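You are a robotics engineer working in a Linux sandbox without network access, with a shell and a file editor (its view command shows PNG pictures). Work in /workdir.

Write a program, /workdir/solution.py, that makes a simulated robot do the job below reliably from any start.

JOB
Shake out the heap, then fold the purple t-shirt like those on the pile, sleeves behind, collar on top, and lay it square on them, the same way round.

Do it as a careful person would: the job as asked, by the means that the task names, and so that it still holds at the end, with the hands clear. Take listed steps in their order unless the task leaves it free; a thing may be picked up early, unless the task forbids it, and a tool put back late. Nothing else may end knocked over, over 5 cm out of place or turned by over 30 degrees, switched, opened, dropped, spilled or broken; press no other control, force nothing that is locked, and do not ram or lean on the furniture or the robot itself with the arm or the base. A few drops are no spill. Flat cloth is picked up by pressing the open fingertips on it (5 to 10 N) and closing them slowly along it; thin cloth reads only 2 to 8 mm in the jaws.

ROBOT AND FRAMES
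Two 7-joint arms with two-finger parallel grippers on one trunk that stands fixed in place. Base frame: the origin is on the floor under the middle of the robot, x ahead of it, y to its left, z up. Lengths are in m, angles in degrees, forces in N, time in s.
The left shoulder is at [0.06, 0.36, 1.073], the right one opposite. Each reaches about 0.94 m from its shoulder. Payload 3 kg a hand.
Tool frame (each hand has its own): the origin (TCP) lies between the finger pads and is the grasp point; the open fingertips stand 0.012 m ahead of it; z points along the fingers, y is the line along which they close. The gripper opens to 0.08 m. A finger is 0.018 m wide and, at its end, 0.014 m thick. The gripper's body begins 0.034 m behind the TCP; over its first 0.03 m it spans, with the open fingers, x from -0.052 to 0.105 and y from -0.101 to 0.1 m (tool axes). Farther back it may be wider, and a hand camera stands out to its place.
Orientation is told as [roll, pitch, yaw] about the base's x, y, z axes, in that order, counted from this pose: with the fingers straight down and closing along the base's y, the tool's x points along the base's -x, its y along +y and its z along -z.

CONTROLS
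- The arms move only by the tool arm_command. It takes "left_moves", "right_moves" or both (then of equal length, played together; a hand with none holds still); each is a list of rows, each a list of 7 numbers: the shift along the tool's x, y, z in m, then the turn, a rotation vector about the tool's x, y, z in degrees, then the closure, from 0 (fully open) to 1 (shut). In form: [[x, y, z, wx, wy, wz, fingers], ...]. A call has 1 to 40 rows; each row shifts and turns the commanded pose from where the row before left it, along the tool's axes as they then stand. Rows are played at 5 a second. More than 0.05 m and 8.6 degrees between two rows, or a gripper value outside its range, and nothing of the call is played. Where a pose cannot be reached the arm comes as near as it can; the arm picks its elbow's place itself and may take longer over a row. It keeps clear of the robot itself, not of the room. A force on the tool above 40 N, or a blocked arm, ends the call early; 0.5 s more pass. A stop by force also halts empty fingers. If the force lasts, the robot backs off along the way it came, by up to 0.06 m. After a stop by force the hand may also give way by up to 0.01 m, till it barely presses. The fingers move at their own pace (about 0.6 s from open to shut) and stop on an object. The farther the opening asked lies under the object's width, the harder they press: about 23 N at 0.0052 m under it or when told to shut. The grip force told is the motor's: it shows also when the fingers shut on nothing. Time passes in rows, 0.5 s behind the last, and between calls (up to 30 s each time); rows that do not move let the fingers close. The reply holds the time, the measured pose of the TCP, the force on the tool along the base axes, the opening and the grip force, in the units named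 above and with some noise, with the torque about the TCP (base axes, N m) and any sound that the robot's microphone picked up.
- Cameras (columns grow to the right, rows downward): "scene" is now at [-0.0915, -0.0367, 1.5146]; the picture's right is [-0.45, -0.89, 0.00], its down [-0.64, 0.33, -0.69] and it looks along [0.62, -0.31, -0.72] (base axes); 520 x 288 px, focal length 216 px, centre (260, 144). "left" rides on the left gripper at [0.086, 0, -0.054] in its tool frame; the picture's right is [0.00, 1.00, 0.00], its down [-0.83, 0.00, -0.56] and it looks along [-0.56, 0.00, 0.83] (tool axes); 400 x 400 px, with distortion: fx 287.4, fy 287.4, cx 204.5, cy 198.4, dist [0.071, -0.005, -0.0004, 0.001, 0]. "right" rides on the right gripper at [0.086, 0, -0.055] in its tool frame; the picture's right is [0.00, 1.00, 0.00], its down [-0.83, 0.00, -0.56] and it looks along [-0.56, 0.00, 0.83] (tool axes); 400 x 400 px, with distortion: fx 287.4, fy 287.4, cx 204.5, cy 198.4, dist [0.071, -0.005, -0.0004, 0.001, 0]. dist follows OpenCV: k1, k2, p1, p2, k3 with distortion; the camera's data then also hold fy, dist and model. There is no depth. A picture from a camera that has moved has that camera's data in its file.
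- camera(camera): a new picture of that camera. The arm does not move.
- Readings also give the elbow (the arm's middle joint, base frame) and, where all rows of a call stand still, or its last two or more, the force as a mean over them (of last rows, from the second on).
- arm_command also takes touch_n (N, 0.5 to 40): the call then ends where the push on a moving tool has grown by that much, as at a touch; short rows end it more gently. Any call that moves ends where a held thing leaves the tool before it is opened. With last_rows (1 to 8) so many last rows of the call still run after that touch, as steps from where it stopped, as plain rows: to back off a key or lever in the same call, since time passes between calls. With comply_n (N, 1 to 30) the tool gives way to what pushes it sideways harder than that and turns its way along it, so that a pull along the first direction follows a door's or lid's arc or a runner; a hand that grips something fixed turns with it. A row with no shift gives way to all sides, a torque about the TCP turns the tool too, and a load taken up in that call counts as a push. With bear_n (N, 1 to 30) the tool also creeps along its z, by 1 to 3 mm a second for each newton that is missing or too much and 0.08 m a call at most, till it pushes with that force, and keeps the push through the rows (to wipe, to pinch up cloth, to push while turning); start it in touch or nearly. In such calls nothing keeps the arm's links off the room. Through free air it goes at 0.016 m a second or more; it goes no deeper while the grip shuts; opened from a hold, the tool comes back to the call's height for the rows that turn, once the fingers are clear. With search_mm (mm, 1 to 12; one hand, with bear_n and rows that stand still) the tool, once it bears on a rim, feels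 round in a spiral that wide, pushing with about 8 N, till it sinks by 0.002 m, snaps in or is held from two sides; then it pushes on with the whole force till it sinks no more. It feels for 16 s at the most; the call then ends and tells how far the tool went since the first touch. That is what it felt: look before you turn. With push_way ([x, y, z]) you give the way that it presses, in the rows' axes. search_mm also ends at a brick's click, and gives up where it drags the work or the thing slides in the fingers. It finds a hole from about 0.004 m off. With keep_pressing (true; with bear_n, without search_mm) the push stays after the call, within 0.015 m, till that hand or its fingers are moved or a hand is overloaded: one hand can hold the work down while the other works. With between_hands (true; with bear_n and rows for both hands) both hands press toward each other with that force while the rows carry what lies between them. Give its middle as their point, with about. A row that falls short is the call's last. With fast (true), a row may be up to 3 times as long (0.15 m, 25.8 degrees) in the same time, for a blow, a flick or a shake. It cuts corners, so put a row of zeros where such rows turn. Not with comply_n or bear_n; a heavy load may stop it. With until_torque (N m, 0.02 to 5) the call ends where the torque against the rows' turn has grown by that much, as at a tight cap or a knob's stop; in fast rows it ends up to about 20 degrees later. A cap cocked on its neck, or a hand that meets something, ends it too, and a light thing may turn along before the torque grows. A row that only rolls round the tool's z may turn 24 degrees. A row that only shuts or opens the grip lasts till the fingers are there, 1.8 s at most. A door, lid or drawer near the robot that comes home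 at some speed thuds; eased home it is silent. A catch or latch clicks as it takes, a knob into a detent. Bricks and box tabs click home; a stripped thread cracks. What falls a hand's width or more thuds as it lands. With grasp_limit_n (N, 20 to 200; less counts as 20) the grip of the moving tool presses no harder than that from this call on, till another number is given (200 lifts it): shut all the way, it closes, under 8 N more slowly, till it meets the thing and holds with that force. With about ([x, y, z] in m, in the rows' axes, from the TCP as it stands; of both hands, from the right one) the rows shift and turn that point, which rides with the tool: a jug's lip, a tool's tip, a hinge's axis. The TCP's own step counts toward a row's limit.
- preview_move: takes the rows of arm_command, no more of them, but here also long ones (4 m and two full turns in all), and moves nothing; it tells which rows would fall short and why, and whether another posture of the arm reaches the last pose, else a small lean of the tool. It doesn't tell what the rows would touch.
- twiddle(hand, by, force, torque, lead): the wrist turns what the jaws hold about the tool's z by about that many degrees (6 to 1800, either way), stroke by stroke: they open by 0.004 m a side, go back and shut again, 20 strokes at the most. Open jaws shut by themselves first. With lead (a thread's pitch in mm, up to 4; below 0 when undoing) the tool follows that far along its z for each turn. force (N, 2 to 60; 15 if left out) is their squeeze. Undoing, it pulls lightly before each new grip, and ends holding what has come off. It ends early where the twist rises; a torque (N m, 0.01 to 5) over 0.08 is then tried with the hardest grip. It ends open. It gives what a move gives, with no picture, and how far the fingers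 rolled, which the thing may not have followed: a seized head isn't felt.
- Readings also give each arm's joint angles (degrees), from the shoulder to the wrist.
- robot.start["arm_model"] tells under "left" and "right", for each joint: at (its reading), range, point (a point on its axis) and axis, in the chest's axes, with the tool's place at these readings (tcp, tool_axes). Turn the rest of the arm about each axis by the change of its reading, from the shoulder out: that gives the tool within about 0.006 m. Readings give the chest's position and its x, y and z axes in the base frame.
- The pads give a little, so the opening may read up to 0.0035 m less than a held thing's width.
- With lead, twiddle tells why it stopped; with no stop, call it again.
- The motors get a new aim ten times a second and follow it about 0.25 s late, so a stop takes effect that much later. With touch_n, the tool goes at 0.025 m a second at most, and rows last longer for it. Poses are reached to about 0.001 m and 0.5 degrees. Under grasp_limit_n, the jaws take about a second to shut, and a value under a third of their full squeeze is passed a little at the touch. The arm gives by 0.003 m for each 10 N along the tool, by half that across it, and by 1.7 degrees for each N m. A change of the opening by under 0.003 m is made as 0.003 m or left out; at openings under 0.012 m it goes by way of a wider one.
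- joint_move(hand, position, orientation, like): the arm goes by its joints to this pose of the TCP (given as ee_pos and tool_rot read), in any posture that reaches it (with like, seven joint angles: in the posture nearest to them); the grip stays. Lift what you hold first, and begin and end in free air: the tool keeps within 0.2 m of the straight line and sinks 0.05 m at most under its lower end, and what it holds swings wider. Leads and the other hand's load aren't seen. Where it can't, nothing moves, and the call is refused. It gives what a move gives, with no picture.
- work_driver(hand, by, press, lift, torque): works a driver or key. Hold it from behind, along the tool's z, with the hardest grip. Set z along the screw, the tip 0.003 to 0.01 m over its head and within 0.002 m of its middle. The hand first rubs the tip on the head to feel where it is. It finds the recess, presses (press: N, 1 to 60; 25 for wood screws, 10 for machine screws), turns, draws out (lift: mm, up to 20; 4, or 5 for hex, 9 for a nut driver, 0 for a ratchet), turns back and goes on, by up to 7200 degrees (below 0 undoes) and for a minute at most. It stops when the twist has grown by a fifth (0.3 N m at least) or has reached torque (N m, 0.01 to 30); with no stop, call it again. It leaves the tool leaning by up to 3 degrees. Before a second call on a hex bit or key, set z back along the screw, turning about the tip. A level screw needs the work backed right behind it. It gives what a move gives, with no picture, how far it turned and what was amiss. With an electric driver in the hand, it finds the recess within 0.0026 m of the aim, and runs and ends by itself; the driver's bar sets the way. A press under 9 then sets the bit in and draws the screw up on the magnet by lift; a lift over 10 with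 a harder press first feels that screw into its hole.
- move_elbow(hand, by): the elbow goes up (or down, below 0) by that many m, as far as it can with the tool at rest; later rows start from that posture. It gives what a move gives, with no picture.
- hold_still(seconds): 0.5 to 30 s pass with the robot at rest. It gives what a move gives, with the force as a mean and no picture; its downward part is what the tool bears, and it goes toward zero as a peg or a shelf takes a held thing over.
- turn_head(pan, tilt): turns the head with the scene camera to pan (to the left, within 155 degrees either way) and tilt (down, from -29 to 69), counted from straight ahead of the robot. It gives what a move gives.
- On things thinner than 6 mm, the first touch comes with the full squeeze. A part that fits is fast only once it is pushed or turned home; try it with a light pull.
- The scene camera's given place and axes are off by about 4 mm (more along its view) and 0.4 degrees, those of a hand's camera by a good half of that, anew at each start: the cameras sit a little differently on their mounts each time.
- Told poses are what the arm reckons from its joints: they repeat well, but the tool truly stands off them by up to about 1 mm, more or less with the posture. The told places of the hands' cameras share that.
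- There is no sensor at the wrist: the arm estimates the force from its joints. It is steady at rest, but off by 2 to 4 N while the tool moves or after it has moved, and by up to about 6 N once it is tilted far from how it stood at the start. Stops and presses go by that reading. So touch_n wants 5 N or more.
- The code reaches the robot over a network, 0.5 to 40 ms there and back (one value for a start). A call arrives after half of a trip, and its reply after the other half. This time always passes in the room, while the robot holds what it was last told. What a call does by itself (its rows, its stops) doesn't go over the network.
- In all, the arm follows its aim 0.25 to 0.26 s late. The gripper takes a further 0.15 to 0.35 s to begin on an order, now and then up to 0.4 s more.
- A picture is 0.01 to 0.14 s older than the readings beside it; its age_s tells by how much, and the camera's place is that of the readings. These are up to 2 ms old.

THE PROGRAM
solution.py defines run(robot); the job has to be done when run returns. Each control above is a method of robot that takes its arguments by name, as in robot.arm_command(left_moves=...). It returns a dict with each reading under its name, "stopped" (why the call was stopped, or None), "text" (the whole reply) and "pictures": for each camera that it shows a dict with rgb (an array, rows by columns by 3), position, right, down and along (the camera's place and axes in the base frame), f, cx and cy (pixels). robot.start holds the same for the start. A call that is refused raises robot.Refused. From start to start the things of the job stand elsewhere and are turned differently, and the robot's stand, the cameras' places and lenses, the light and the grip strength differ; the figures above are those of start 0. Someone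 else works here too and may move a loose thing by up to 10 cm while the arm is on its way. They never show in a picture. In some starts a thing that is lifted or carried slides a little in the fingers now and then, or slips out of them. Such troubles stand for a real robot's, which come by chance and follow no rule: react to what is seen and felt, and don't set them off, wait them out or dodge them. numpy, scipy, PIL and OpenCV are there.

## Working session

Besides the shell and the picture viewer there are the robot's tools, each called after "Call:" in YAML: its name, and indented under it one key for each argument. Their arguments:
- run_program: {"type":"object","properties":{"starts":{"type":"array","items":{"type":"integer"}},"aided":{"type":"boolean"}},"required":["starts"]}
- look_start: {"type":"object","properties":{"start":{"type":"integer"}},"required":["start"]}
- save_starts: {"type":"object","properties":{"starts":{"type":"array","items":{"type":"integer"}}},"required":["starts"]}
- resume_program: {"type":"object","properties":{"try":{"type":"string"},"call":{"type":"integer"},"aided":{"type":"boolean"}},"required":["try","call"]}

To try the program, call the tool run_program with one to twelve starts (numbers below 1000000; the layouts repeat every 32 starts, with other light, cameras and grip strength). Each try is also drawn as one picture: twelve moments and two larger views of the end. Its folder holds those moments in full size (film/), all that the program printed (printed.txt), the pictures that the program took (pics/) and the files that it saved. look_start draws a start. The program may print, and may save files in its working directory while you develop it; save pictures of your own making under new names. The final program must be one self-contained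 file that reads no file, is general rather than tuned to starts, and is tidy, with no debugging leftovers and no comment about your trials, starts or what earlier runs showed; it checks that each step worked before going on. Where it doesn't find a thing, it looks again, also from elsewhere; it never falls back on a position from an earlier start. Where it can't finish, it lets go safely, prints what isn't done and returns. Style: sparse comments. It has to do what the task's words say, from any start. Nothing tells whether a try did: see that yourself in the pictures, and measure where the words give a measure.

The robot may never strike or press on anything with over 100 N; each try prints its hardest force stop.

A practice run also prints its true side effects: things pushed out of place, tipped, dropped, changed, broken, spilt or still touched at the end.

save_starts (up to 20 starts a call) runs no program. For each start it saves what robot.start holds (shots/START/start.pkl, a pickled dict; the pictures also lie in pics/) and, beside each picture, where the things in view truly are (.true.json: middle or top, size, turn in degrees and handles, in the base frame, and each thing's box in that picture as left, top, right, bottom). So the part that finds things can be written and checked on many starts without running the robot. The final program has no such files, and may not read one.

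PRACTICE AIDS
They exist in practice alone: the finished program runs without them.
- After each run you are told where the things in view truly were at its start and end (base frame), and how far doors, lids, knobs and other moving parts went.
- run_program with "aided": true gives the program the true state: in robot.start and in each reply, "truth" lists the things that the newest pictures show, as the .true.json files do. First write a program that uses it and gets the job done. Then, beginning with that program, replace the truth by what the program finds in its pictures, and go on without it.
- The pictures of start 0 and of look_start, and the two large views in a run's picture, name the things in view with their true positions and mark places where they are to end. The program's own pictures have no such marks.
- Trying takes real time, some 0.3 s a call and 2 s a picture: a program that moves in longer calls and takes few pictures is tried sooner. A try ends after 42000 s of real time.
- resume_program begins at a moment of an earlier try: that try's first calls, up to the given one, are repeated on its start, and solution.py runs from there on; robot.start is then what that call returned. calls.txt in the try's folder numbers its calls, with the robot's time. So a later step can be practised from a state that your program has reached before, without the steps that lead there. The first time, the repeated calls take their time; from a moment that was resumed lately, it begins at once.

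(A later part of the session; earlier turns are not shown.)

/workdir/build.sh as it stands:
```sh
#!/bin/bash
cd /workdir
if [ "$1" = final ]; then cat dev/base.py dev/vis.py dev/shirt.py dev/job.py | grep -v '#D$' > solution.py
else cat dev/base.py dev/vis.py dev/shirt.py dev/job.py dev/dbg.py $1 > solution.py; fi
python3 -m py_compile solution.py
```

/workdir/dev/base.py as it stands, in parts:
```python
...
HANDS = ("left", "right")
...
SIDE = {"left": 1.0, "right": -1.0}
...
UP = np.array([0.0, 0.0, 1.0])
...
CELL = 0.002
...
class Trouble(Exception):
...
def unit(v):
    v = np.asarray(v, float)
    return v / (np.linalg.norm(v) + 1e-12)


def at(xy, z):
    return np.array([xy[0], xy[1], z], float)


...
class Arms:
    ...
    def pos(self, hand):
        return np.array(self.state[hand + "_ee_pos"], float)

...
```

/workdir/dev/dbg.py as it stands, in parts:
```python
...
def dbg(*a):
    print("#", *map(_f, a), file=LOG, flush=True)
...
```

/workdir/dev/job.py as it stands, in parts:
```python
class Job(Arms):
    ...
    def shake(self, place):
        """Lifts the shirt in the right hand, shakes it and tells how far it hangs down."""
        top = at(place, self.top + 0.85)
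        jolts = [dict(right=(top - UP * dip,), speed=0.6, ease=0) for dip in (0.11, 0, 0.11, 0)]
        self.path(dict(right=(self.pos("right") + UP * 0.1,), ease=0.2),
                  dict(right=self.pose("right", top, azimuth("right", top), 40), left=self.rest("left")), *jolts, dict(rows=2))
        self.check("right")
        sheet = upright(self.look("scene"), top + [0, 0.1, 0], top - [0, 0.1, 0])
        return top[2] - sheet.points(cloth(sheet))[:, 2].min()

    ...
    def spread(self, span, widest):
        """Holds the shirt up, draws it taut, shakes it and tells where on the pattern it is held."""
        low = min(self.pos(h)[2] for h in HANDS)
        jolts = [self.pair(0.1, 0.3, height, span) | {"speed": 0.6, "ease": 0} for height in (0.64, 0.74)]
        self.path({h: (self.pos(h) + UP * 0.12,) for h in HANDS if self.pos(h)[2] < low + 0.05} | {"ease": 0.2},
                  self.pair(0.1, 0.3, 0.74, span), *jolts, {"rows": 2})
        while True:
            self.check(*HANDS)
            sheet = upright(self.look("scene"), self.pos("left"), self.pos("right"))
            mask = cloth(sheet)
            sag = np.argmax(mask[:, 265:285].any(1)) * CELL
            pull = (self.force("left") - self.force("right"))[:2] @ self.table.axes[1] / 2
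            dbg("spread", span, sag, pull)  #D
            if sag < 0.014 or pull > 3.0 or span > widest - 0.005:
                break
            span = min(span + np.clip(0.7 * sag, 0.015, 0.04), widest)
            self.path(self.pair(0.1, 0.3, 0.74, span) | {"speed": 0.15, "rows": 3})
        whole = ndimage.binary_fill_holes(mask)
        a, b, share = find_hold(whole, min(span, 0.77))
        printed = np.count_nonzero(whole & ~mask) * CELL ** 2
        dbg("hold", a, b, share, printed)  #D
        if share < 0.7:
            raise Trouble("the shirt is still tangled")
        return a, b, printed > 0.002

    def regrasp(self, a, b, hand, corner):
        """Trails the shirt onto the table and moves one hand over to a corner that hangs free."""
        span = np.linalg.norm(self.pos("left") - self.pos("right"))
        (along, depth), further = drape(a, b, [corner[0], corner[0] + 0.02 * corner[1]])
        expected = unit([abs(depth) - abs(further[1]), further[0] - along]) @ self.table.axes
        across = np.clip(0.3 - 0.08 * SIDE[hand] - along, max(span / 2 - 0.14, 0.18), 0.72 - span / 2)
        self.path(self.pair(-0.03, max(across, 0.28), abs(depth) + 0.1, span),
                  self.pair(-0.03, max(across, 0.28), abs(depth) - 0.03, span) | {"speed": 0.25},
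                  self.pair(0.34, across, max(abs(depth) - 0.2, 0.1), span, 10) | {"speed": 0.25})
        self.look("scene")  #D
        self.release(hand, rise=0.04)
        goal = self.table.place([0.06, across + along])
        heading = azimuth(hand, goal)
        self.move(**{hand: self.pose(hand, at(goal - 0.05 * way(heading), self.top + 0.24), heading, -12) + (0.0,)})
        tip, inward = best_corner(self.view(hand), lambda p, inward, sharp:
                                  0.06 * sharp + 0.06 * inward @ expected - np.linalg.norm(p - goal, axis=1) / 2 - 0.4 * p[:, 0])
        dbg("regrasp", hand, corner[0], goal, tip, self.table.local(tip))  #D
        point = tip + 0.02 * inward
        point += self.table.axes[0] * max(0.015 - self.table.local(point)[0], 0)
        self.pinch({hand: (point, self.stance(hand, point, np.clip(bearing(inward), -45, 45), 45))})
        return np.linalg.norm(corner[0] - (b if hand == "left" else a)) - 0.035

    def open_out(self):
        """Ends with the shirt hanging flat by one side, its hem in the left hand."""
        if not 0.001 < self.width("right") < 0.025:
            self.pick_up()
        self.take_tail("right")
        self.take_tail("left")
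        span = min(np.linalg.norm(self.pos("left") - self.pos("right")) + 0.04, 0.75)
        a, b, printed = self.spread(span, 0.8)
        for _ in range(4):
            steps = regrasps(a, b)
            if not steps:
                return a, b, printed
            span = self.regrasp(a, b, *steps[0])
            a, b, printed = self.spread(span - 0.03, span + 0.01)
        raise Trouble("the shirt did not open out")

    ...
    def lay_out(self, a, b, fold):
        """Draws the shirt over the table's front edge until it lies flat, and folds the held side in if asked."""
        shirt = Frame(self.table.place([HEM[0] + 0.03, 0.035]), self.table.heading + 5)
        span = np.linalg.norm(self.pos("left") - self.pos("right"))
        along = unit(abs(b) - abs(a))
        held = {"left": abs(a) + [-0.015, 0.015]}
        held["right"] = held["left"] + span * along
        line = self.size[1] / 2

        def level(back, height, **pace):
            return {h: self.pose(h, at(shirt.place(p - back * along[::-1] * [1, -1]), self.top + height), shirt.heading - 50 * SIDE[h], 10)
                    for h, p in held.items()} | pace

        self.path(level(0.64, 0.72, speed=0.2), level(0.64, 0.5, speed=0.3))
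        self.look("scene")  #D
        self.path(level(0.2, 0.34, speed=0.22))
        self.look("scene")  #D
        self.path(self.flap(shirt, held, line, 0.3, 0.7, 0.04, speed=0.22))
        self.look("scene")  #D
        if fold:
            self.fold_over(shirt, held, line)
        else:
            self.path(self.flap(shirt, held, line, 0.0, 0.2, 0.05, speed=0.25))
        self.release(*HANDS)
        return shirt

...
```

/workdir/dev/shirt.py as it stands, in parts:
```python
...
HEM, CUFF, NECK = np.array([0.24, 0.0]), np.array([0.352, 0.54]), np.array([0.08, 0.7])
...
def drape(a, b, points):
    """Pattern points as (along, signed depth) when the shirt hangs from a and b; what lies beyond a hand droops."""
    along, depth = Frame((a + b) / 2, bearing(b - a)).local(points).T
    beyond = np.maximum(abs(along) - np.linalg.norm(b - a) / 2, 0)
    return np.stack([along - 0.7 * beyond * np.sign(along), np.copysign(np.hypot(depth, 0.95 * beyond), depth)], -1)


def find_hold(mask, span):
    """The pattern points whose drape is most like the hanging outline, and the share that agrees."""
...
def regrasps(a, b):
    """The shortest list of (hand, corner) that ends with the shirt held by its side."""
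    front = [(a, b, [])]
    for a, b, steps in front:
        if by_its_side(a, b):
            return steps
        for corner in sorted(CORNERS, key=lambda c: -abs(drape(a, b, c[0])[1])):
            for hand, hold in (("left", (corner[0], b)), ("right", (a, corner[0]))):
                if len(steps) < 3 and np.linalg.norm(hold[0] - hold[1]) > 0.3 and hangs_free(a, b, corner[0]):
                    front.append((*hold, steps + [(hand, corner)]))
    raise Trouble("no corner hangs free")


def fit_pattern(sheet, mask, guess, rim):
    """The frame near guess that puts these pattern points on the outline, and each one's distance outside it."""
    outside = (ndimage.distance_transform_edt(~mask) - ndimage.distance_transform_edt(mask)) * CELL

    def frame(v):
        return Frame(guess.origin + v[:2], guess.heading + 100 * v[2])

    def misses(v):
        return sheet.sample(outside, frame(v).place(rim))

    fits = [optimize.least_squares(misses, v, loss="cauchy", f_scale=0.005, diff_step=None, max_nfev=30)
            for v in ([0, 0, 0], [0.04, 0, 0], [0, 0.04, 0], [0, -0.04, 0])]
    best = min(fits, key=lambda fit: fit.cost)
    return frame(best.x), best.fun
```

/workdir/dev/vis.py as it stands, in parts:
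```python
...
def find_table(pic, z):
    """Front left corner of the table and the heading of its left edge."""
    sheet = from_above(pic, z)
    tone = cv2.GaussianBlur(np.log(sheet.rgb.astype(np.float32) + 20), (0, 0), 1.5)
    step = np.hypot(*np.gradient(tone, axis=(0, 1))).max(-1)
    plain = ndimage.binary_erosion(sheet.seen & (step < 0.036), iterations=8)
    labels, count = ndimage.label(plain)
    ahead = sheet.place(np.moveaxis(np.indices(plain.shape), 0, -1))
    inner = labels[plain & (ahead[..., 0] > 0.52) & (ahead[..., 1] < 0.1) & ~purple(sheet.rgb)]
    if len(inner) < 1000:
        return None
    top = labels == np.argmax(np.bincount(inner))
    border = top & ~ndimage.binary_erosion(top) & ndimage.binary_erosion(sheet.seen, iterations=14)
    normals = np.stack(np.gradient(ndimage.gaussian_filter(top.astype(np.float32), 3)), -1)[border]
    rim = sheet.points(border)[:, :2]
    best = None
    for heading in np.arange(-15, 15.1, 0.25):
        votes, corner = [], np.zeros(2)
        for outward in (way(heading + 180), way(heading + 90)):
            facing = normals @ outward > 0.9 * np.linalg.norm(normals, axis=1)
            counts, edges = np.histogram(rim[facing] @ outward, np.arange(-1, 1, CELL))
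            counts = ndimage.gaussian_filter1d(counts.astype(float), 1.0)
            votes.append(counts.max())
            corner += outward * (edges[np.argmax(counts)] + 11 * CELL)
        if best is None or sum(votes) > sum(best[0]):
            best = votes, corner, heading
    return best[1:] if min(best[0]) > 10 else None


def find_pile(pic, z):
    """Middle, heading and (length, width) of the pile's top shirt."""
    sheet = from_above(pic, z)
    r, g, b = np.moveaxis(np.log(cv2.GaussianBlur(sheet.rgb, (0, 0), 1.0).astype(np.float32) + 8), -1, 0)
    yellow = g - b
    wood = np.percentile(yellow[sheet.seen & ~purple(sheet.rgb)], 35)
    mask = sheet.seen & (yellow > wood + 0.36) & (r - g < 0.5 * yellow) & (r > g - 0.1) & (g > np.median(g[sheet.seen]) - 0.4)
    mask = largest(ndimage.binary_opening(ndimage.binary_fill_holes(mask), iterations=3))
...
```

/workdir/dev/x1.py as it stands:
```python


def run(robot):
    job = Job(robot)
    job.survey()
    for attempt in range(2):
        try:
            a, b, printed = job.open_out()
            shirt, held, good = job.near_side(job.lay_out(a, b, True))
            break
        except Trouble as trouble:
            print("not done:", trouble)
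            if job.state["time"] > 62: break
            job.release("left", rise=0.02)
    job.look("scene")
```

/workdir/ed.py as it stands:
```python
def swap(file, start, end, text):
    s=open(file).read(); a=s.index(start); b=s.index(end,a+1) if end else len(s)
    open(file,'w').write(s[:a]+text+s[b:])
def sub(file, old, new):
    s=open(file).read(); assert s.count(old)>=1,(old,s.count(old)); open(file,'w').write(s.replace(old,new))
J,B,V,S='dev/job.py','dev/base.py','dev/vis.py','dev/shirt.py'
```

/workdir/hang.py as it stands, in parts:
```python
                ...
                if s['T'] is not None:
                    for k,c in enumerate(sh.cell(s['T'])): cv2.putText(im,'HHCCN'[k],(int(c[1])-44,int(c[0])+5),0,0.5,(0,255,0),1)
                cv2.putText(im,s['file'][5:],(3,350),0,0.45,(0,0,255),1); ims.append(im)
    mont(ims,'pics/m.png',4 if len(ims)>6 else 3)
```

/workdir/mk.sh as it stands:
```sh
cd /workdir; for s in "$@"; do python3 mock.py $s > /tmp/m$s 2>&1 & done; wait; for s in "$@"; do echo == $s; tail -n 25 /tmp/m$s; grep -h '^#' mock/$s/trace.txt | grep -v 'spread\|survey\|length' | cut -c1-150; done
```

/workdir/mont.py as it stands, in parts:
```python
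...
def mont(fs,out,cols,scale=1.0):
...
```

View /workdir/pics/m.png

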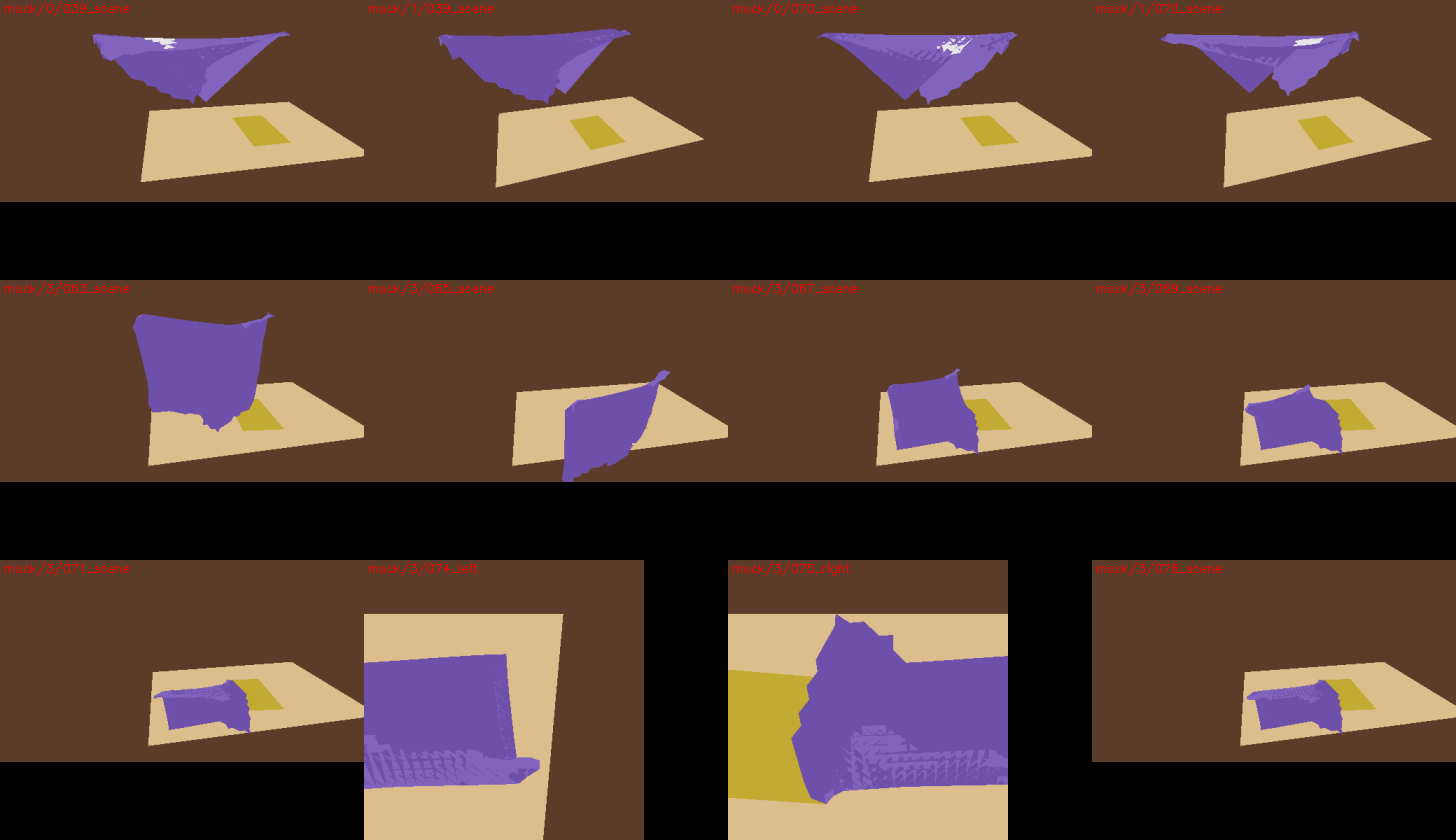

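```bash
cd /workdir && python3 - <<'E'
from ed import *
sub(J,'dict(right=(self.pos("right") + UP * 0.1,), ease=0.2)','dict(right=(at(self.pos("right"), max(self.pos("right")[2], self.top + 0.13)),), ease=0.2)')
swap(J,"        whole = ndimage.binary_fill_holes(mask)\n        a, b, share","        across = np.clip(0.3 - 0.08",'''        hang = Hang(mask, span)
        dbg("hold", hang.a, hang.b, hang.share, hang.printed, hang.next_hold())  #D
        return hang

    def regrasp(self, hand, along, depth, inward):
        """Trails the shirt onto the table and moves one hand over to a corner that hangs free."""
        span = np.linalg.norm(self.pos("left") - self.pos("right"))
        expected = inward @ self.table.axes
''')
sub(J,"abs(depth) + 0.1","depth + 0.1"); sub(J,"abs(depth) - 0.03","depth - 0.03"); sub(J,"abs(depth) - 0.2","depth - 0.2")
sub(J,'return np.linalg.norm(corner[0] - (b if hand == "left" else a)) - 0.035','return np.hypot(depth, along - SIDE[hand] * span / 2) - 0.025')
swap(J,"        a, b, printed = self.spread(span, 0.8)",'        raise Trouble("the shirt did not open out")','''        hang = self.spread(span, 0.8)
        for _ in range(4):
            step = hang.next_hold()
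            if step is None:
                return hang.a, hang.b, hang.printed
            span = self.regrasp(*step)
            hang = self.spread(span - 0.03, min(span + 0.06, 0.8))
''')
swap(S,'    raise Trouble("no corner hangs free")',"def fit_pattern",'''    return None


class Hang:
    """What the outline tells of a shirt that hangs taut between the hands."""

    def __init__(self, mask, span):
        self.mask, self.span = ndimage.binary_fill_holes(mask), span
        self.a, self.b, self.share = find_hold(self.mask, min(span, 0.77))
        self.printed = np.count_nonzero(self.mask & ~mask) * CELL ** 2 > 0.002

    def next_hold(self):
        """The hand to move, and where its corner hangs (along, depth, way inward); None if the hold is right."""
        steps = regrasps(self.a, self.b) if self.share > 0.75 else None
        if steps == []:
            return None
        if steps:
            hand, (corner, inward) = steps[0]
            (along, depth), further = drape(self.a, self.b, [corner, corner + 0.02 * inward])
            return hand, along, abs(depth), unit([abs(depth) - abs(further[1]), further[0] - along])
        depth, along = (np.argwhere(self.mask) * CELL - [0, 0.55]).T
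        hand = max(HANDS, key=lambda h: np.count_nonzero(-SIDE[h] * along > self.span / 2 - 0.1))
        return hand, along[np.argmax(depth)], depth.max(), np.array([1.0, 0.0])


''')
E
./build.sh dev/x1.py; export OMP_NUM_THREADS=1; bash mk.sh 0 1
```

```text
== 0
Traceback (most recent call last):
  File "/workdir/mock.py", line 100, in <module>
    m=Mock(); run(m); print('end',m.t,_f(m.P),LAY[2:],_f(m.P.local(m.x).min(0)),_f(m.P.local(m.x).max(0)))
              ~~~^^^
  File "<string>", line 901, in run
  File "<string>", line 631, in open_out
  File "<string>", line 613, in regrasp
NameError: name 'corner' is not defined
# hold [0.2613,0.5933] [-0.24,0.0202] 0.8767 False [right,0.0633,0.4265,[0.7527,-0.6584]]
== 1
Traceback (most recent call last):
  File "/workdir/mock.py", line 100, in <module>
    m=Mock(); run(m); print('end',m.t,_f(m.P),LAY[2:],_f(m.P.local(m.x).min(0)),_f(m.P.local(m.x).max(0)))
              ~~~^^^
  File "<string>", line 901, in run
  File "<string>", line 631, in open_out
  File "<string>", line 613, in regrasp
NameError: name 'corner' is not defined
# hold [0.2069,0.6253] [-0.24,0] 0.8457 False [right,0.0101,0.4051,[0.8136,-0.5815]]
```

```bash
cd /workdir && sed -i 's/dbg("regrasp", hand, corner\[0\], /dbg("regrasp", hand, /' dev/job.py && ./build.sh dev/x1.py; export OMP_NUM_THREADS=1; bash mk.sh 0 1
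```

```text
== 0
80 ['left PALM', 'left REACH 0.71']
end 103.0000000000008 Frame([0.709,-0.791],-4.0) ((0.709, -0.791), -4) [-0.3081,-0.822] [0.1816,-0.1544]
# hold [0.2613,0.5933] [-0.24,0.0202] 0.8767 False [right,0.0633,0.4265,[0.7527,-0.6584]]
# regrasp right [0.5,-0.2864] [0.576,-0.268] [0.1342,0.3554]
# hold [0.2976,0.572] [-0.342,0.5203] 0.9216 True [left,0.2611,0.5268,[0.6478,-0.7618]]
# regrasp left [0.4946,-0.351] [0.446,-0.336] [0.0103,0.4339]
# hold [0.2,0] [0.3339,0.5507] 0.893 False None
# flat Frame([0.7378,0.04],0.2) Frame([0.799,-0.0091],-2.3) 0.6038 [0.115,0.113,0.1109,0.1089,0.1068,0.1048,0.104,0.103,0.1082,0.1243,0.1263,0.1188] {
== 1
97 ['right REACH 0.71']
end 127.30000000000105 Frame([0.737,-0.573],4.0) ((0.737, -0.573), 4) [-0.2546,-0.6443] [0.2051,-0.0346]
# hold [0.2069,0.6253] [-0.24,0] 0.8457 False [right,0.0101,0.4051,[0.8136,-0.5815]]
# regrasp right [0.524,-0.1933] [0.614,-0.232] [0.1484,0.3819]
# hold [0.1888,0.636] [0.24,0.0405] 0.9134 False [right,-0.2495,0.547,[0.9963,0.0857]]
# regrasp right [0.5173,-0.0218] [0.506,-0.038] [0.0481,0.1838]
# hold [0.2251,0.6147] [-0.342,0.5203] 0.9105 True [left,0.2722,0.53,[0.5814,-0.8136]]
# regrasp left [0.5284,-0.3057] [0.468,-0.28] [0.0006,0.4242]
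# hold [0.18,0] [0.3339,0.5507] 0.8812 False None
# flat Frame([0.7219,0.1194],7.2) Frame([0.7923,0.1364],3.1) 0.5472 [0.06,0.1016,0.0966,0.0902,0.0932,0.0947,0.0958,0.0971,0.0963,0.1156,0.1233,0.1313
```

```bash
cd /workdir && python3 - <<'E'
from ed import *
sub(J,'''        along = unit(abs(b) - abs(a))
        held = {"left": abs(a) + [-0.015, 0.015]}''','''        along = unit(abs(b) - HEM)
        held = {"left": HEM + [-0.015, 0.015]}''')
E
./build.sh dev/x1.py
```

```text
(no output)
```

Call:
run_program:
  starts: [0,1,2,3,4,5,6,7,8,9,10,11]
  aided: true

```text
start 0: the program ran to its end; ended at 88 s after 53 calls; force stops 0; side effects: club tee is still touched; picture: runs/011_start0/film.png
truly, at the start (base frame, m): purple t-shirt middle [0.658, -0.323, 0.787], its own corners (two of the hem, then the upper outer ends) [[0.717, -0.422, 0.746], [0.702, -0.36, 0.745], [0.769, -0.252, 0.755], [0.734, -0.335, 0.745]], the middle of its top edge [0.642, -0.247, 0.767], 13% lying open
truly, at the end (base frame, m): purple t-shirt middle [0.52, -0.404, 0.825], its own corners (two of the hem, then the upper outer ends) [[0.649, -0.654, 1.014], [0.672, -0.21, 1.034], [0.46, -0.165, 0.748], [0.462, -0.539, 0.758]], the middle of its top edge [0.519, -0.359, 0.746], 34% lying open; folded yellow t-shirt middle [0.721, -0.79, 0.773], turned -93.0 degrees; folded teal t-shirt middle [0.727, -0.798, 0.753], turned -96.0 degrees
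truly, parts that move: high A sharp key turns from 0 (shut) to 5 (open) degrees: -0 at the start, -0 to -0 on the way, -0 at the end; top C key turns from 0 (shut) to 5 (open) degrees: -0 at the start, -0 to -0 on the way, -0 at the end; high B key turns from 0 (shut) to 5 (open) degrees: -0 at the start, -0 to -0 on the way, -0 at the end; high E key turns from 0 (shut) to 5 (open) degrees: -0 at the start, -0 to -0 on the way, -0 at the end; middle B key turns from 0 (shut) to 5 (open) degrees: -0 at the start, -0 to -0 on the way, -0 at the end
not done: the left hand fell short

start 1: the program ran to its end; ended at 142 s after 99 calls; force stops 0; side effects: club tee is still touched; picture: runs/011_start1/film.png
truly, at the start (base frame, m): purple t-shirt middle [0.673, -0.25, 0.784], its own corners (two of the hem, then the upper outer ends) [[0.539, -0.204, 0.744], [0.674, -0.232, 0.744], [0.586, -0.325, 0.745], [0.605, -0.171, 0.743]], the middle of its top edge [0.812, -0.262, 0.751], 13% lying open; folded yellow t-shirt middle [0.715, -0.555, 0.772], turned -89.0 degrees; folded teal t-shirt middle [0.72, -0.561, 0.752], turned -92.0 degrees
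truly, at the end (base frame, m): purple t-shirt middle [0.559, -0.224, 1.346], its own corners (two of the hem, then the upper outer ends) [[0.526, -0.115, 1.128], [0.562, 0.172, 1.488], [0.594, -0.166, 1.06], [0.561, -0.42, 1.454]], the middle of its top edge [0.528, -0.383, 1.314], 14% lying open
truly, parts that move: high A sharp key turns from 0 (shut) to 5 (open) degrees: -0 at the start, -0 to -0 on the way, -0 at the end; top C key turns from 0 (shut) to 5 (open) degrees: -0 at the start, -0 to -0 on the way, -0 at the end; high B key turns from 0 (shut) to 5 (open) degrees: -0 at the start, -0 to -0 on the way, -0 at the end; high F key turns from 0 (shut) to 5 (open) degrees: -0 at the start, -0 to -0 on the way, -0 at the end; high E key turns from 0 (shut) to 5 (open) degrees: -0 at the start, -0 to -0 on the way, -0 at the end; middle B key turns from 0 (shut) to 5 (open) degrees: -0 at the start, -0 to -0 on the way, -0 at the end
not done: the shirt did not open out

start 2: the program ran to its end; ended at 143 s after 99 calls; force stops 0; side effects: club tee is still touched; picture: runs/011_start2/film.png
truly, at the start (base frame, m): purple t-shirt middle [0.673, -0.313, 0.793], its own corners (two of the hem, then the upper outer ends) [[0.789, -0.321, 0.751], [0.729, -0.298, 0.751], [0.678, -0.182, 0.76], [0.727, -0.258, 0.751]], the middle of its top edge [0.602, -0.284, 0.773], 13% lying open; folded yellow t-shirt middle [0.682, -0.672, 0.779], turned -81.0 degrees; folded teal t-shirt middle [0.686, -0.673, 0.759], turned -84.0 degrees
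truly, at the end (base frame, m): purple t-shirt middle [0.561, -0.22, 1.23], its own corners (two of the hem, then the upper outer ends) [[0.57, 0.138, 1.027], [0.554, 0.082, 1.473], [0.526, -0.484, 1.483], [0.621, -0.351, 0.876]], the middle of its top edge [0.558, -0.279, 1.235], 9% lying open
truly, parts that move: high G sharp key turns from 0 (shut) to 5 (open) degrees: -0 at the start, -0 to -0 on the way, -0 at the end; top C key turns from 0 (shut) to 5 (open) degrees: -0 at the start, -0 to -0 on the way, -0 at the end; high B key turns from 0 (shut) to 5 (open) degrees: -0 at the start, -0 to -0 on the way, -0 at the end; high F key turns from 0 (shut) to 5 (open) degrees: -0 at the start, -0 to -0 on the way, -0 at the end; high E key turns from 0 (shut) to 5 (open) degrees: -0 at the start, -0 to -0 on the way, -0 at the end; middle B key turns from 0 (shut) to 5 (open) degrees: -0 at the start, -0 to -0 on the way, -0 at the end; middle E key turns from 0 (shut) to 5 (open) degrees: -0 at the start, -0 to -0 on the way, -0 at the end
not done: the shirt did not open out

start 3: the program ran to its end; ended at 142 s after 99 calls; force stops 0; side effects: club tee is still touched; picture: runs/011_start3/film.png
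truly, at the start (base frame, m): purple t-shirt middle [0.638, -0.305, 0.797], its own corners (two of the hem, then the upper outer ends) [[0.702, -0.402, 0.756], [0.684, -0.34, 0.756], [0.745, -0.229, 0.765], [0.715, -0.314, 0.756]], the middle of its top edge [0.619, -0.231, 0.778], 13% lying open
truly, at the end (base frame, m): purple t-shirt middle [0.551, -0.147, 1.393], its own corners (two of the hem, then the upper outer ends) [[0.545, -0.251, 1.405], [0.481, -0.325, 1.393], [0.637, -0.012, 1.233], [0.559, 0.066, 1.348]], the middle of its top edge [0.582, 0.042, 1.295], 13% lying open
truly, parts that move: top C key turns from 0 (shut) to 5 (open) degrees: -0 at the start, -0 to -0 on the way, -0 at the end; high B key turns from 0 (shut) to 5 (open) degrees: -0 at the start, -0 to -0 on the way, -0 at the end; high E key turns from 0 (shut) to 5 (open) degrees: -0 at the start, -0 to -0 on the way, -0 at the end
not done: the shirt did not open out

start 4: the program ran to its end; ended at 140 s after 101 calls; force stops 0; side effects: club tee is still touched; picture: runs/011_start4/film.png
truly, at the start (base frame, m): purple t-shirt middle [0.689, -0.244, 0.783], its own corners (two of the hem, then the upper outer ends) [[0.548, -0.233, 0.744], [0.686, -0.227, 0.743], [0.623, -0.339, 0.745], [0.604, -0.184, 0.743]], the middle of its top edge [0.827, -0.222, 0.751], 13% lying open
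truly, at the end (base frame, m): purple t-shirt middle [0.579, -0.131, 1.28], its own corners (two of the hem, then the upper outer ends) [[0.578, -0.372, 0.997], [0.577, 0.081, 0.922], [0.541, 0.077, 1.466], [0.578, -0.405, 1.485]], the middle of its top edge [0.534, -0.119, 1.357], 12% lying open
truly, parts that move: high A sharp key turns from 0 (shut) to 5 (open) degrees: -0 at the start, -0 to -0 on the way, -0 at the end; high G sharp key turns from 0 (shut) to 5 (open) degrees: -0 at the start, -0 to -0 on the way, -0 at the end; high F sharp key turns from 0 (shut) to 5 (open) degrees: -0 at the start, -0 to -0 on the way, -0 at the end; high D sharp key turns from 0 (shut) to 5 (open) degrees: -0 at the start, -0 to -0 on the way, -0 at the end; high C sharp key turns from 0 (shut) to 5 (open) degrees: -0 at the start, -0 to -0 on the way, -0 at the end; top C key turns from 0 (shut) to 5 (open) degrees: -0 at the start, -0 to -0 on the way, -0 at the end; high B key turns from 0 (shut) to 5 (open) degrees: -0 at the start, -0 to -0 on the way, -0 at the end; high A key turns from 0 (shut) to 5 (open) degrees: -0 at the start, -0 to -0 on the way, -0 at the end
not done: the shirt did not open out

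start 5: the program ran to its end; ended at 97 s after 67 calls; force stops 0; side effects: none; picture: runs/011_start5/film.png
truly, at the start (base frame, m): purple t-shirt middle [0.66, -0.269, 0.793], its own corners (two of the hem, then the upper outer ends) [[0.519, -0.258, 0.753], [0.657, -0.251, 0.753], [0.594, -0.363, 0.754], [0.575, -0.209, 0.753]], the middle of its top edge [0.798, -0.246, 0.761], 13% lying open; folded yellow t-shirt middle [0.746, -0.645, 0.781], turned -93.0 degrees; folded teal t-shirt middle [0.751, -0.655, 0.761], turned -96.0 degrees
truly, at the end (base frame, m): purple t-shirt middle [0.722, -0.248, 0.761], its own corners (two of the hem, then the upper outer ends) [[0.603, 0.067, 0.753], [0.76, 0.09, 0.768], [0.696, -0.417, 0.758], [0.413, -0.388, 0.747]], the middle of its top edge [0.748, -0.516, 0.766], 59% lying open
truly, parts that move: high A sharp key turns from 0 (shut) to 5 (open) degrees: -0 at the start, -0 to -0 on the way, -0 at the end; high G sharp key turns from 0 (shut) to 5 (open) degrees: -0 at the start, -0 to -0 on the way, -0 at the end; high F sharp key turns from 0 (shut) to 5 (open) degrees: -0 at the start, -0 to -0 on the way, -0 at the end; top C key turns from 0 (shut) to 5 (open) degrees: -0 at the start, -0 to -0 on the way, -0 at the end; high C sharp key turns from 0 (shut) to 5 (open) degrees: -0 at the start, -0 to -0 on the way, -0 at the end; high B key turns from 0 (shut) to 5 (open) degrees: -0 at the start, -0 to -0 on the way, -0 at the end; high F key turns from 0 (shut) to 5 (open) degrees: -0 at the start, -0 to -0 on the way, -0 at the end; high E key turns from 0 (shut) to 5 (open) degrees: -0 at the start, -0 to -0 on the way, -0 at the end

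start 6: the program ran to its end; ended at 132 s after 83 calls; force stops 0; side effects: club tee is still touched; picture: runs/011_start6/film.png
truly, at the start (base frame, m): purple t-shirt middle [0.635, -0.282, 0.781], its own corners (two of the hem, then the upper outer ends) [[0.762, -0.218, 0.741], [0.647, -0.295, 0.741], [0.643, -0.167, 0.742], [0.74, -0.289, 0.741]], the middle of its top edge [0.529, -0.373, 0.749], 13% lying open
truly, at the end (base frame, m): purple t-shirt middle [0.725, -0.242, 0.802], its own corners (two of the hem, then the upper outer ends) [[0.448, -0.393, 0.741], [0.621, 0.062, 0.743], [0.755, 0.041, 0.741], [0.742, -0.466, 1.065]], the middle of its top edge [0.719, -0.296, 0.758], 41% lying open; folded yellow t-shirt middle [0.711, -0.689, 0.769], turned -95.0 degrees; folded teal t-shirt middle [0.715, -0.7, 0.749], turned -97.0 degrees; press base middle [1.091, -0.61, 0.906], turned -93.0 degrees; poppy card middle [1.14, -0.438, 0.886], turned -3.0 degrees
truly, parts that move: high A sharp key turns from 0 (shut) to 5 (open) degrees: -0 at the start, -0 to -0 on the way, -0 at the end; high G sharp key turns from 0 (shut) to 5 (open) degrees: -0 at the start, -0 to -0 on the way, -0 at the end; high F sharp key turns from 0 (shut) to 5 (open) degrees: -0 at the start, -0 to -0 on the way, -0 at the end; high D sharp key turns from 0 (shut) to 5 (open) degrees: -0 at the start, -0 to -0 on the way, -0 at the end; high C sharp key turns from 0 (shut) to 5 (open) degrees: -0 at the start, -0 to -0 on the way, -0 at the end; top C key turns from 0 (shut) to 5 (open) degrees: -0 at the start, -0 to -0 on the way, -0 at the end; high B key turns from 0 (shut) to 5 (open) degrees: -0 at the start, -0 to -0 on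 the way, -0 at the end; high A key turns from 0 (shut) to 5 (open) degrees: -0 at the start, -0 to -0 on the way, -0 at the end
not done: the shirt is not in view
not done: the left hand holds nothing

start 7: the program ran to its end; ended at 126 s after 83 calls; force stops 0; side effects: club tee is still touched; picture: runs/011_start7/film.png
truly, at the start (base frame, m): purple t-shirt middle [0.656, -0.231, 0.778], its own corners (two of the hem, then the upper outer ends) [[0.641, -0.346, 0.737], [0.668, -0.287, 0.737], [0.787, -0.244, 0.746], [0.708, -0.288, 0.737]], the middle of its top edge [0.689, -0.162, 0.759], 13% lying open
truly, at the end (base frame, m): purple t-shirt middle [0.72, -0.04, 0.8], its own corners (two of the hem, then the upper outer ends) [[0.528, -0.268, 0.737], [0.479, 0.177, 0.7], [0.756, 0.215, 0.679], [0.777, -0.279, 1.059]], the middle of its top edge [0.742, -0.084, 0.772], 42% lying open; violet card middle [1.179, -0.24, 0.882], turned 3.0 degrees; teal bulb middle [1.11, -0.272, 0.765], turned -87.0 degrees; pink bulb middle [1.108, -0.224, 0.765], turned -87.0 degrees; purple bulb middle [1.106, -0.176, 0.765], turned -87.0 degrees; marigold card middle [1.175, -0.155, 0.882], turned 3.0 degrees
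truly, parts that move: high A sharp key turns from 0 (shut) to 5 (open) degrees: -0 at the start, -0 to -0 on the way, -0 at the end; high G sharp key turns from 0 (shut) to 5 (open) degrees: -0 at the start, -0 to -0 on the way, -0 at the end; high F sharp key turns from 0 (shut) to 5 (open) degrees: -0 at the start, -0 to -0 on the way, -0 at the end; high D sharp key turns from 0 (shut) to 5 (open) degrees: -0 at the start, -0 to -0 on the way, -0 at the end; high C sharp key turns from 0 (shut) to 5 (open) degrees: -0 at the start, -0 to -0 on the way, -0 at the end; top C key turns from 0 (shut) to 5 (open) degrees: -0 at the start, -0 to -0 on the way, -0 at the end; high B key turns from 0 (shut) to 5 (open) degrees: -0 at the start, -0 to -0 on the way, -0 at the end; high A key turns from 0 (shut) to 5 (open) degrees: -0 at the start, -0 to -0 on the way, -0 at the end
not done: the left hand fell short

start 8: the program ran to its end; ended at 161 s after 103 calls; force stops 0; side effects: club tee is still touched; picture: runs/011_start8/film.png
truly, at the start (base frame, m): purple t-shirt middle [0.667, -0.241, 0.793], its own corners (two of the hem, then the upper outer ends) [[0.799, -0.295, 0.754], [0.665, -0.259, 0.754], [0.758, -0.171, 0.755], [0.73, -0.324, 0.753]], the middle of its top edge [0.529, -0.221, 0.761], 13% lying open
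truly, at the end (base frame, m): purple t-shirt middle [0.555, -0.141, 1.338], its own corners (two of the hem, then the upper outer ends) [[0.532, -0.283, 1.203], [0.553, -0.462, 1.438], [0.565, -0.219, 1.021], [0.518, 0.223, 1.452]], the middle of its top edge [0.562, 0.079, 1.246], 15% lying open
truly, parts that move: high A sharp key turns from 0 (shut) to 5 (open) degrees: -0 at the start, -0 to -0 on the way, -0 at the end; high G sharp key turns from 0 (shut) to 5 (open) degrees: -0 at the start, -0 to -0 on the way, -0 at the end; high F sharp key turns from 0 (shut) to 5 (open) degrees: -0 at the start, -0 to -0 on the way, -0 at the end; top C key turns from 0 (shut) to 5 (open) degrees: -0 at the start, -0 to -0 on the way, -0 at the end; high B key turns from 0 (shut) to 5 (open) degrees: -0 at the start, -0 to -0 on the way, -0 at the end; high F key turns from 0 (shut) to 5 (open) degrees: -0 at the start, -0 to -0 on the way, -0 at the end; high E key turns from 0 (shut) to 5 (open) degrees: -0 at the start, -0 to -0 on the way, -0 at the end; middle B key turns from 0 (shut) to 5 (open) degrees: -0 at the start, -0 to -0 on the way, -0 at the end
not done: the shirt is not in view
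not done: the shirt did not open out

start 9: the program ran to its end; ended at 136 s after 97 calls; force stops 0; side effects: club tee is still touched; picture: runs/011_start9/film.png
truly, at the start (base frame, m): purple t-shirt middle [0.664, -0.279, 0.779], its own corners (two of the hem, then the upper outer ends) [[0.604, -0.15, 0.74], [0.677, -0.267, 0.74], [0.549, -0.268, 0.741], [0.674, -0.175, 0.739]], the middle of its top edge [0.752, -0.388, 0.747], 13% lying open; folded yellow t-shirt middle [0.684, -0.68, 0.768], turned -104.0 degrees; folded teal t-shirt middle [0.686, -0.688, 0.747], turned -107.0 degrees
truly, at the end (base frame, m): purple t-shirt middle [0.552, -0.213, 1.286], its own corners (two of the hem, then the upper outer ends) [[0.568, 0.15, 1.483], [0.523, -0.133, 1.121], [0.522, -0.529, 1.454], [0.561, -0.103, 0.975]], the middle of its top edge [0.528, -0.406, 1.181], 17% lying open
truly, parts that move: top C key turns from 0 (shut) to 5 (open) degrees: -0 at the start, -0 to -0 on the way, -0 at the end; high B key turns from 0 (shut) to 5 (open) degrees: -0 at the start, -0 to -0 on the way, -0 at the end
not done: the shirt did not open out

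start 10: the program ran to its end; ended at 68 s after 37 calls; force stops 0; side effects: none; picture: runs/011_start10/film.png
truly, at the start (base frame, m): purple t-shirt middle [0.676, -0.282, 0.788], its own corners (two of the hem, then the upper outer ends) [[0.781, -0.187, 0.749], [0.691, -0.291, 0.748], [0.652, -0.169, 0.75], [0.778, -0.261, 0.748]], the middle of its top edge [0.597, -0.397, 0.756], 13% lying open
truly, at the end (base frame, m): purple t-shirt middle [0.61, 0.063, 0.751], its own corners (two of the hem, then the upper outer ends) [[0.652, -0.052, 0.75], [0.566, 0.045, 0.84], [0.661, 0.147, 0.543], [0.655, 0.005, 0.748]], the middle of its top edge [0.529, 0.117, 0.713], 13% lying open; paperback book middle [0.647, 0.425, 0.739], turned -86.0 degrees; paperback book middle [0.649, 0.422, 0.728], turned -90.0 degrees
not done: the shirt is not in view
not done: stopped in row 18 (right hand): the held thing left the tool; the commanded pose is now the measured one

start 11: the program ran to its end; ended at 144 s after 97 calls; force stops 0; side effects: club tee is still touched; picture: runs/011_start11/film.png
truly, at the start (base frame, m): purple t-shirt middle [0.687, -0.242, 0.789], its own corners (two of the hem, then the upper outer ends) [[0.793, -0.194, 0.748], [0.729, -0.202, 0.748], [0.629, -0.124, 0.757], [0.709, -0.167, 0.747]], the middle of its top edge [0.611, -0.249, 0.77], 13% lying open
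truly, at the end (base frame, m): purple t-shirt middle [0.752, -0.068, 0.814], its own corners (two of the hem, then the upper outer ends) [[0.539, -0.26, 0.748], [0.568, 0.181, 0.714], [0.762, 0.207, 0.72], [0.788, -0.324, 1.066]], the middle of its top edge [0.754, -0.106, 0.796], 39% lying open; violet card middle [1.185, -0.276, 0.892], turned 0.0 degrees; poppy card middle [1.185, -0.361, 0.892], turned 0.0 degrees; teal bulb middle [1.115, -0.305, 0.776], turned -90.0 degrees; pink bulb middle [1.115, -0.257, 0.776], turned -90.0 degrees
truly, parts that move: high A sharp key turns from 0 (shut) to 5 (open) degrees: -0 at the start, -0 to -0 on the way, -0 at the end; high G sharp key turns from 0 (shut) to 5 (open) degrees: -0 at the start, -0 to -0 on the way, -0 at the end; high F sharp key turns from 0 (shut) to 5 (open) degrees: -0 at the start, -0 to -0 on the way, -0 at the end; high D sharp key turns from 0 (shut) to 5 (open) degrees: -0 at the start, -0 to -0 on the way, -0 at the end; top C key turns from 0 (shut) to 5 (open) degrees: -0 at the start, -0 to -0 on the way, -0 at the end; high B key turns from 0 (shut) to 5 (open) degrees: -0 at the start, -0 to -0 on the way, -0 at the end; high C sharp key turns from 0 (shut) to 5 (open) degrees: -0 at the start, -0 to -0 on the way, -0 at the end; high A key turns from 0 (shut) to 5 (open) degrees: -0 at the start, -0 to -0 on the way, -0 at the end
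not done: the shirt is not in view
not done: the left hand fell short
```

```bash
cd /workdir; for s in 0 1 2 3 4 5; do echo == $s; grep -h '^# \(hold\|length\)\|^    !' runs/011_start$s/trace.txt | cut -c1-110; done; python3 - <<'E'
from ed import *
sub('hang.py',"mont(ims,'pics/m.png',4 if len(ims)>6 else 3)","mont(ims,'pics/m.png',5,0.72)")
sub('hang.py',"s['file'][5:]","s['file'][5:16]+' %d'%s['call']")
sub('hang.py',"0,0.45,(0,0,255),1); ims.append(im)","0,0.7,(0,0,255),2); ims.append(im)\n        while len(ims)%5 and len(sys.argv)<8: ims.append(ims[0]*0)")
sub('hang.py',"0,0.5,(0,255,0),1)","0,0.7,(0,200,0),2)")
E
python3 hang.py runs/011_start[0-5]
```

```text
== 0
# length 0.332
# length 0.772
# hold [0.1888,0.636] [-0.24,0] 0.5806 False [left,0.06,0.288,[1,0]]
# hold [0.24,0.1012] [-0.16,0] 0.8153 True [right,-0.2712,0.4478,[0.5366,0.8438]]
    ! left hand out of reach, approached as far as the arm can: row 13 (row 13: joint 5 at its end (1 is at th
== 1
# length 0.456
# length 0.804
# hold [0.24,0.0607] [-0.3339,0.5507] 0.8614 True [right,-0.1513,0.4372,[0.6493,0.7605]]
# hold [0.1888,0.636] [-0.282,0.402] 0.8266 False [left,-0.0256,0.5923,[0.9479,0.3185]]
# hold [0.332,0.5006] [-0.352,0.54] 0.8394 False [left,0.1997,0.5327,[0.7466,-0.6652]]
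# hold [0.24,0.2833] [-0.24,0.0405] 0.8273 False [right,0.1434,0.4963,[0.4515,-0.8923]]
# hold [0.342,0.5203] [-0.24,0.2429] 0.7825 False [left,-0.0064,0.4258,[0.9426,0.334]]
== 2
# length 0.468
# length 0.76
# hold [0.2795,0.5827] [-0.24,0.0607] 0.905 False [right,0.1075,0.4175,[0.7088,-0.7054]]
# hold [0.322,0.4809] [-0.342,0.5203] 0.8148 True [left,0.1999,0.5133,[0.7478,-0.6639]]
# hold [0.312,0.4611] [-0.2795,0.5827] 0.8118 False [left,0.146,0.5628,[0.8349,-0.5503]]
# hold [0.342,0.5203] [-0.342,0.5203] 0.8174 True [left,0.24,0.5203,[0.7071,-0.7071]]
# hold [0.24,0.425] [-0.342,0.5203] 0.8425 False [left,0.1102,0.497,[0.8121,-0.5836]]
== 3
# length 0.462
# length 0.67
# hold [0,0.682] [0,0] 0.5542 False [left,-0.204,0.318,[1,0]]
# hold [0.282,0.402] [-0.342,0.5203] 0.7753 True [left,0.1204,0.4922,[0.8264,-0.563]]
# hold [0.24,0.2631] [-0.3157,0.5613] 0.6325 False [left,-0.05,0.436,[1,0]]
# hold [0.02,0.682] [0,0] 0.4681 False [left,-0.098,0.304,[1,0]]
# hold [0.24,0.2833] [-0.282,0.402] 0.2945 False [left,-0.17,0.252,[1,0]]
== 4
# length 0.41
# length 0.696
# hold [0.06,0.691] [-0.02,0] 0.6772 False [left,-0.084,0.354,[1,0]]
# hold [0.312,0.4611] [-0.2432,0.604] 0.83 True [left,0.133,0.5841,[0.861,-0.5086]]
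# hold [0.342,0.5203] [-0.342,0.5203] 0.801 False [left,0.24,0.5203,[0.7071,-0.7071]]
# hold [0.24,0.425] [-0.332,0.5006] 0.8259 True [left,0.1317,0.4842,[0.7936,-0.6084]]
# hold [0.24,0.2833] [-0.24,0.0405] 0.7366 False [left,-0.222,0.532,[1,0]]
== 5
# length 0.448
# length 0.696
# hold [0.24,0.0202] [-0.352,0.54] 0.9315 True [right,-0.1351,0.4645,[0.6598,0.7515]]
# hold [0.22,0] [0.3339,0.5507] 0.885 False None
```

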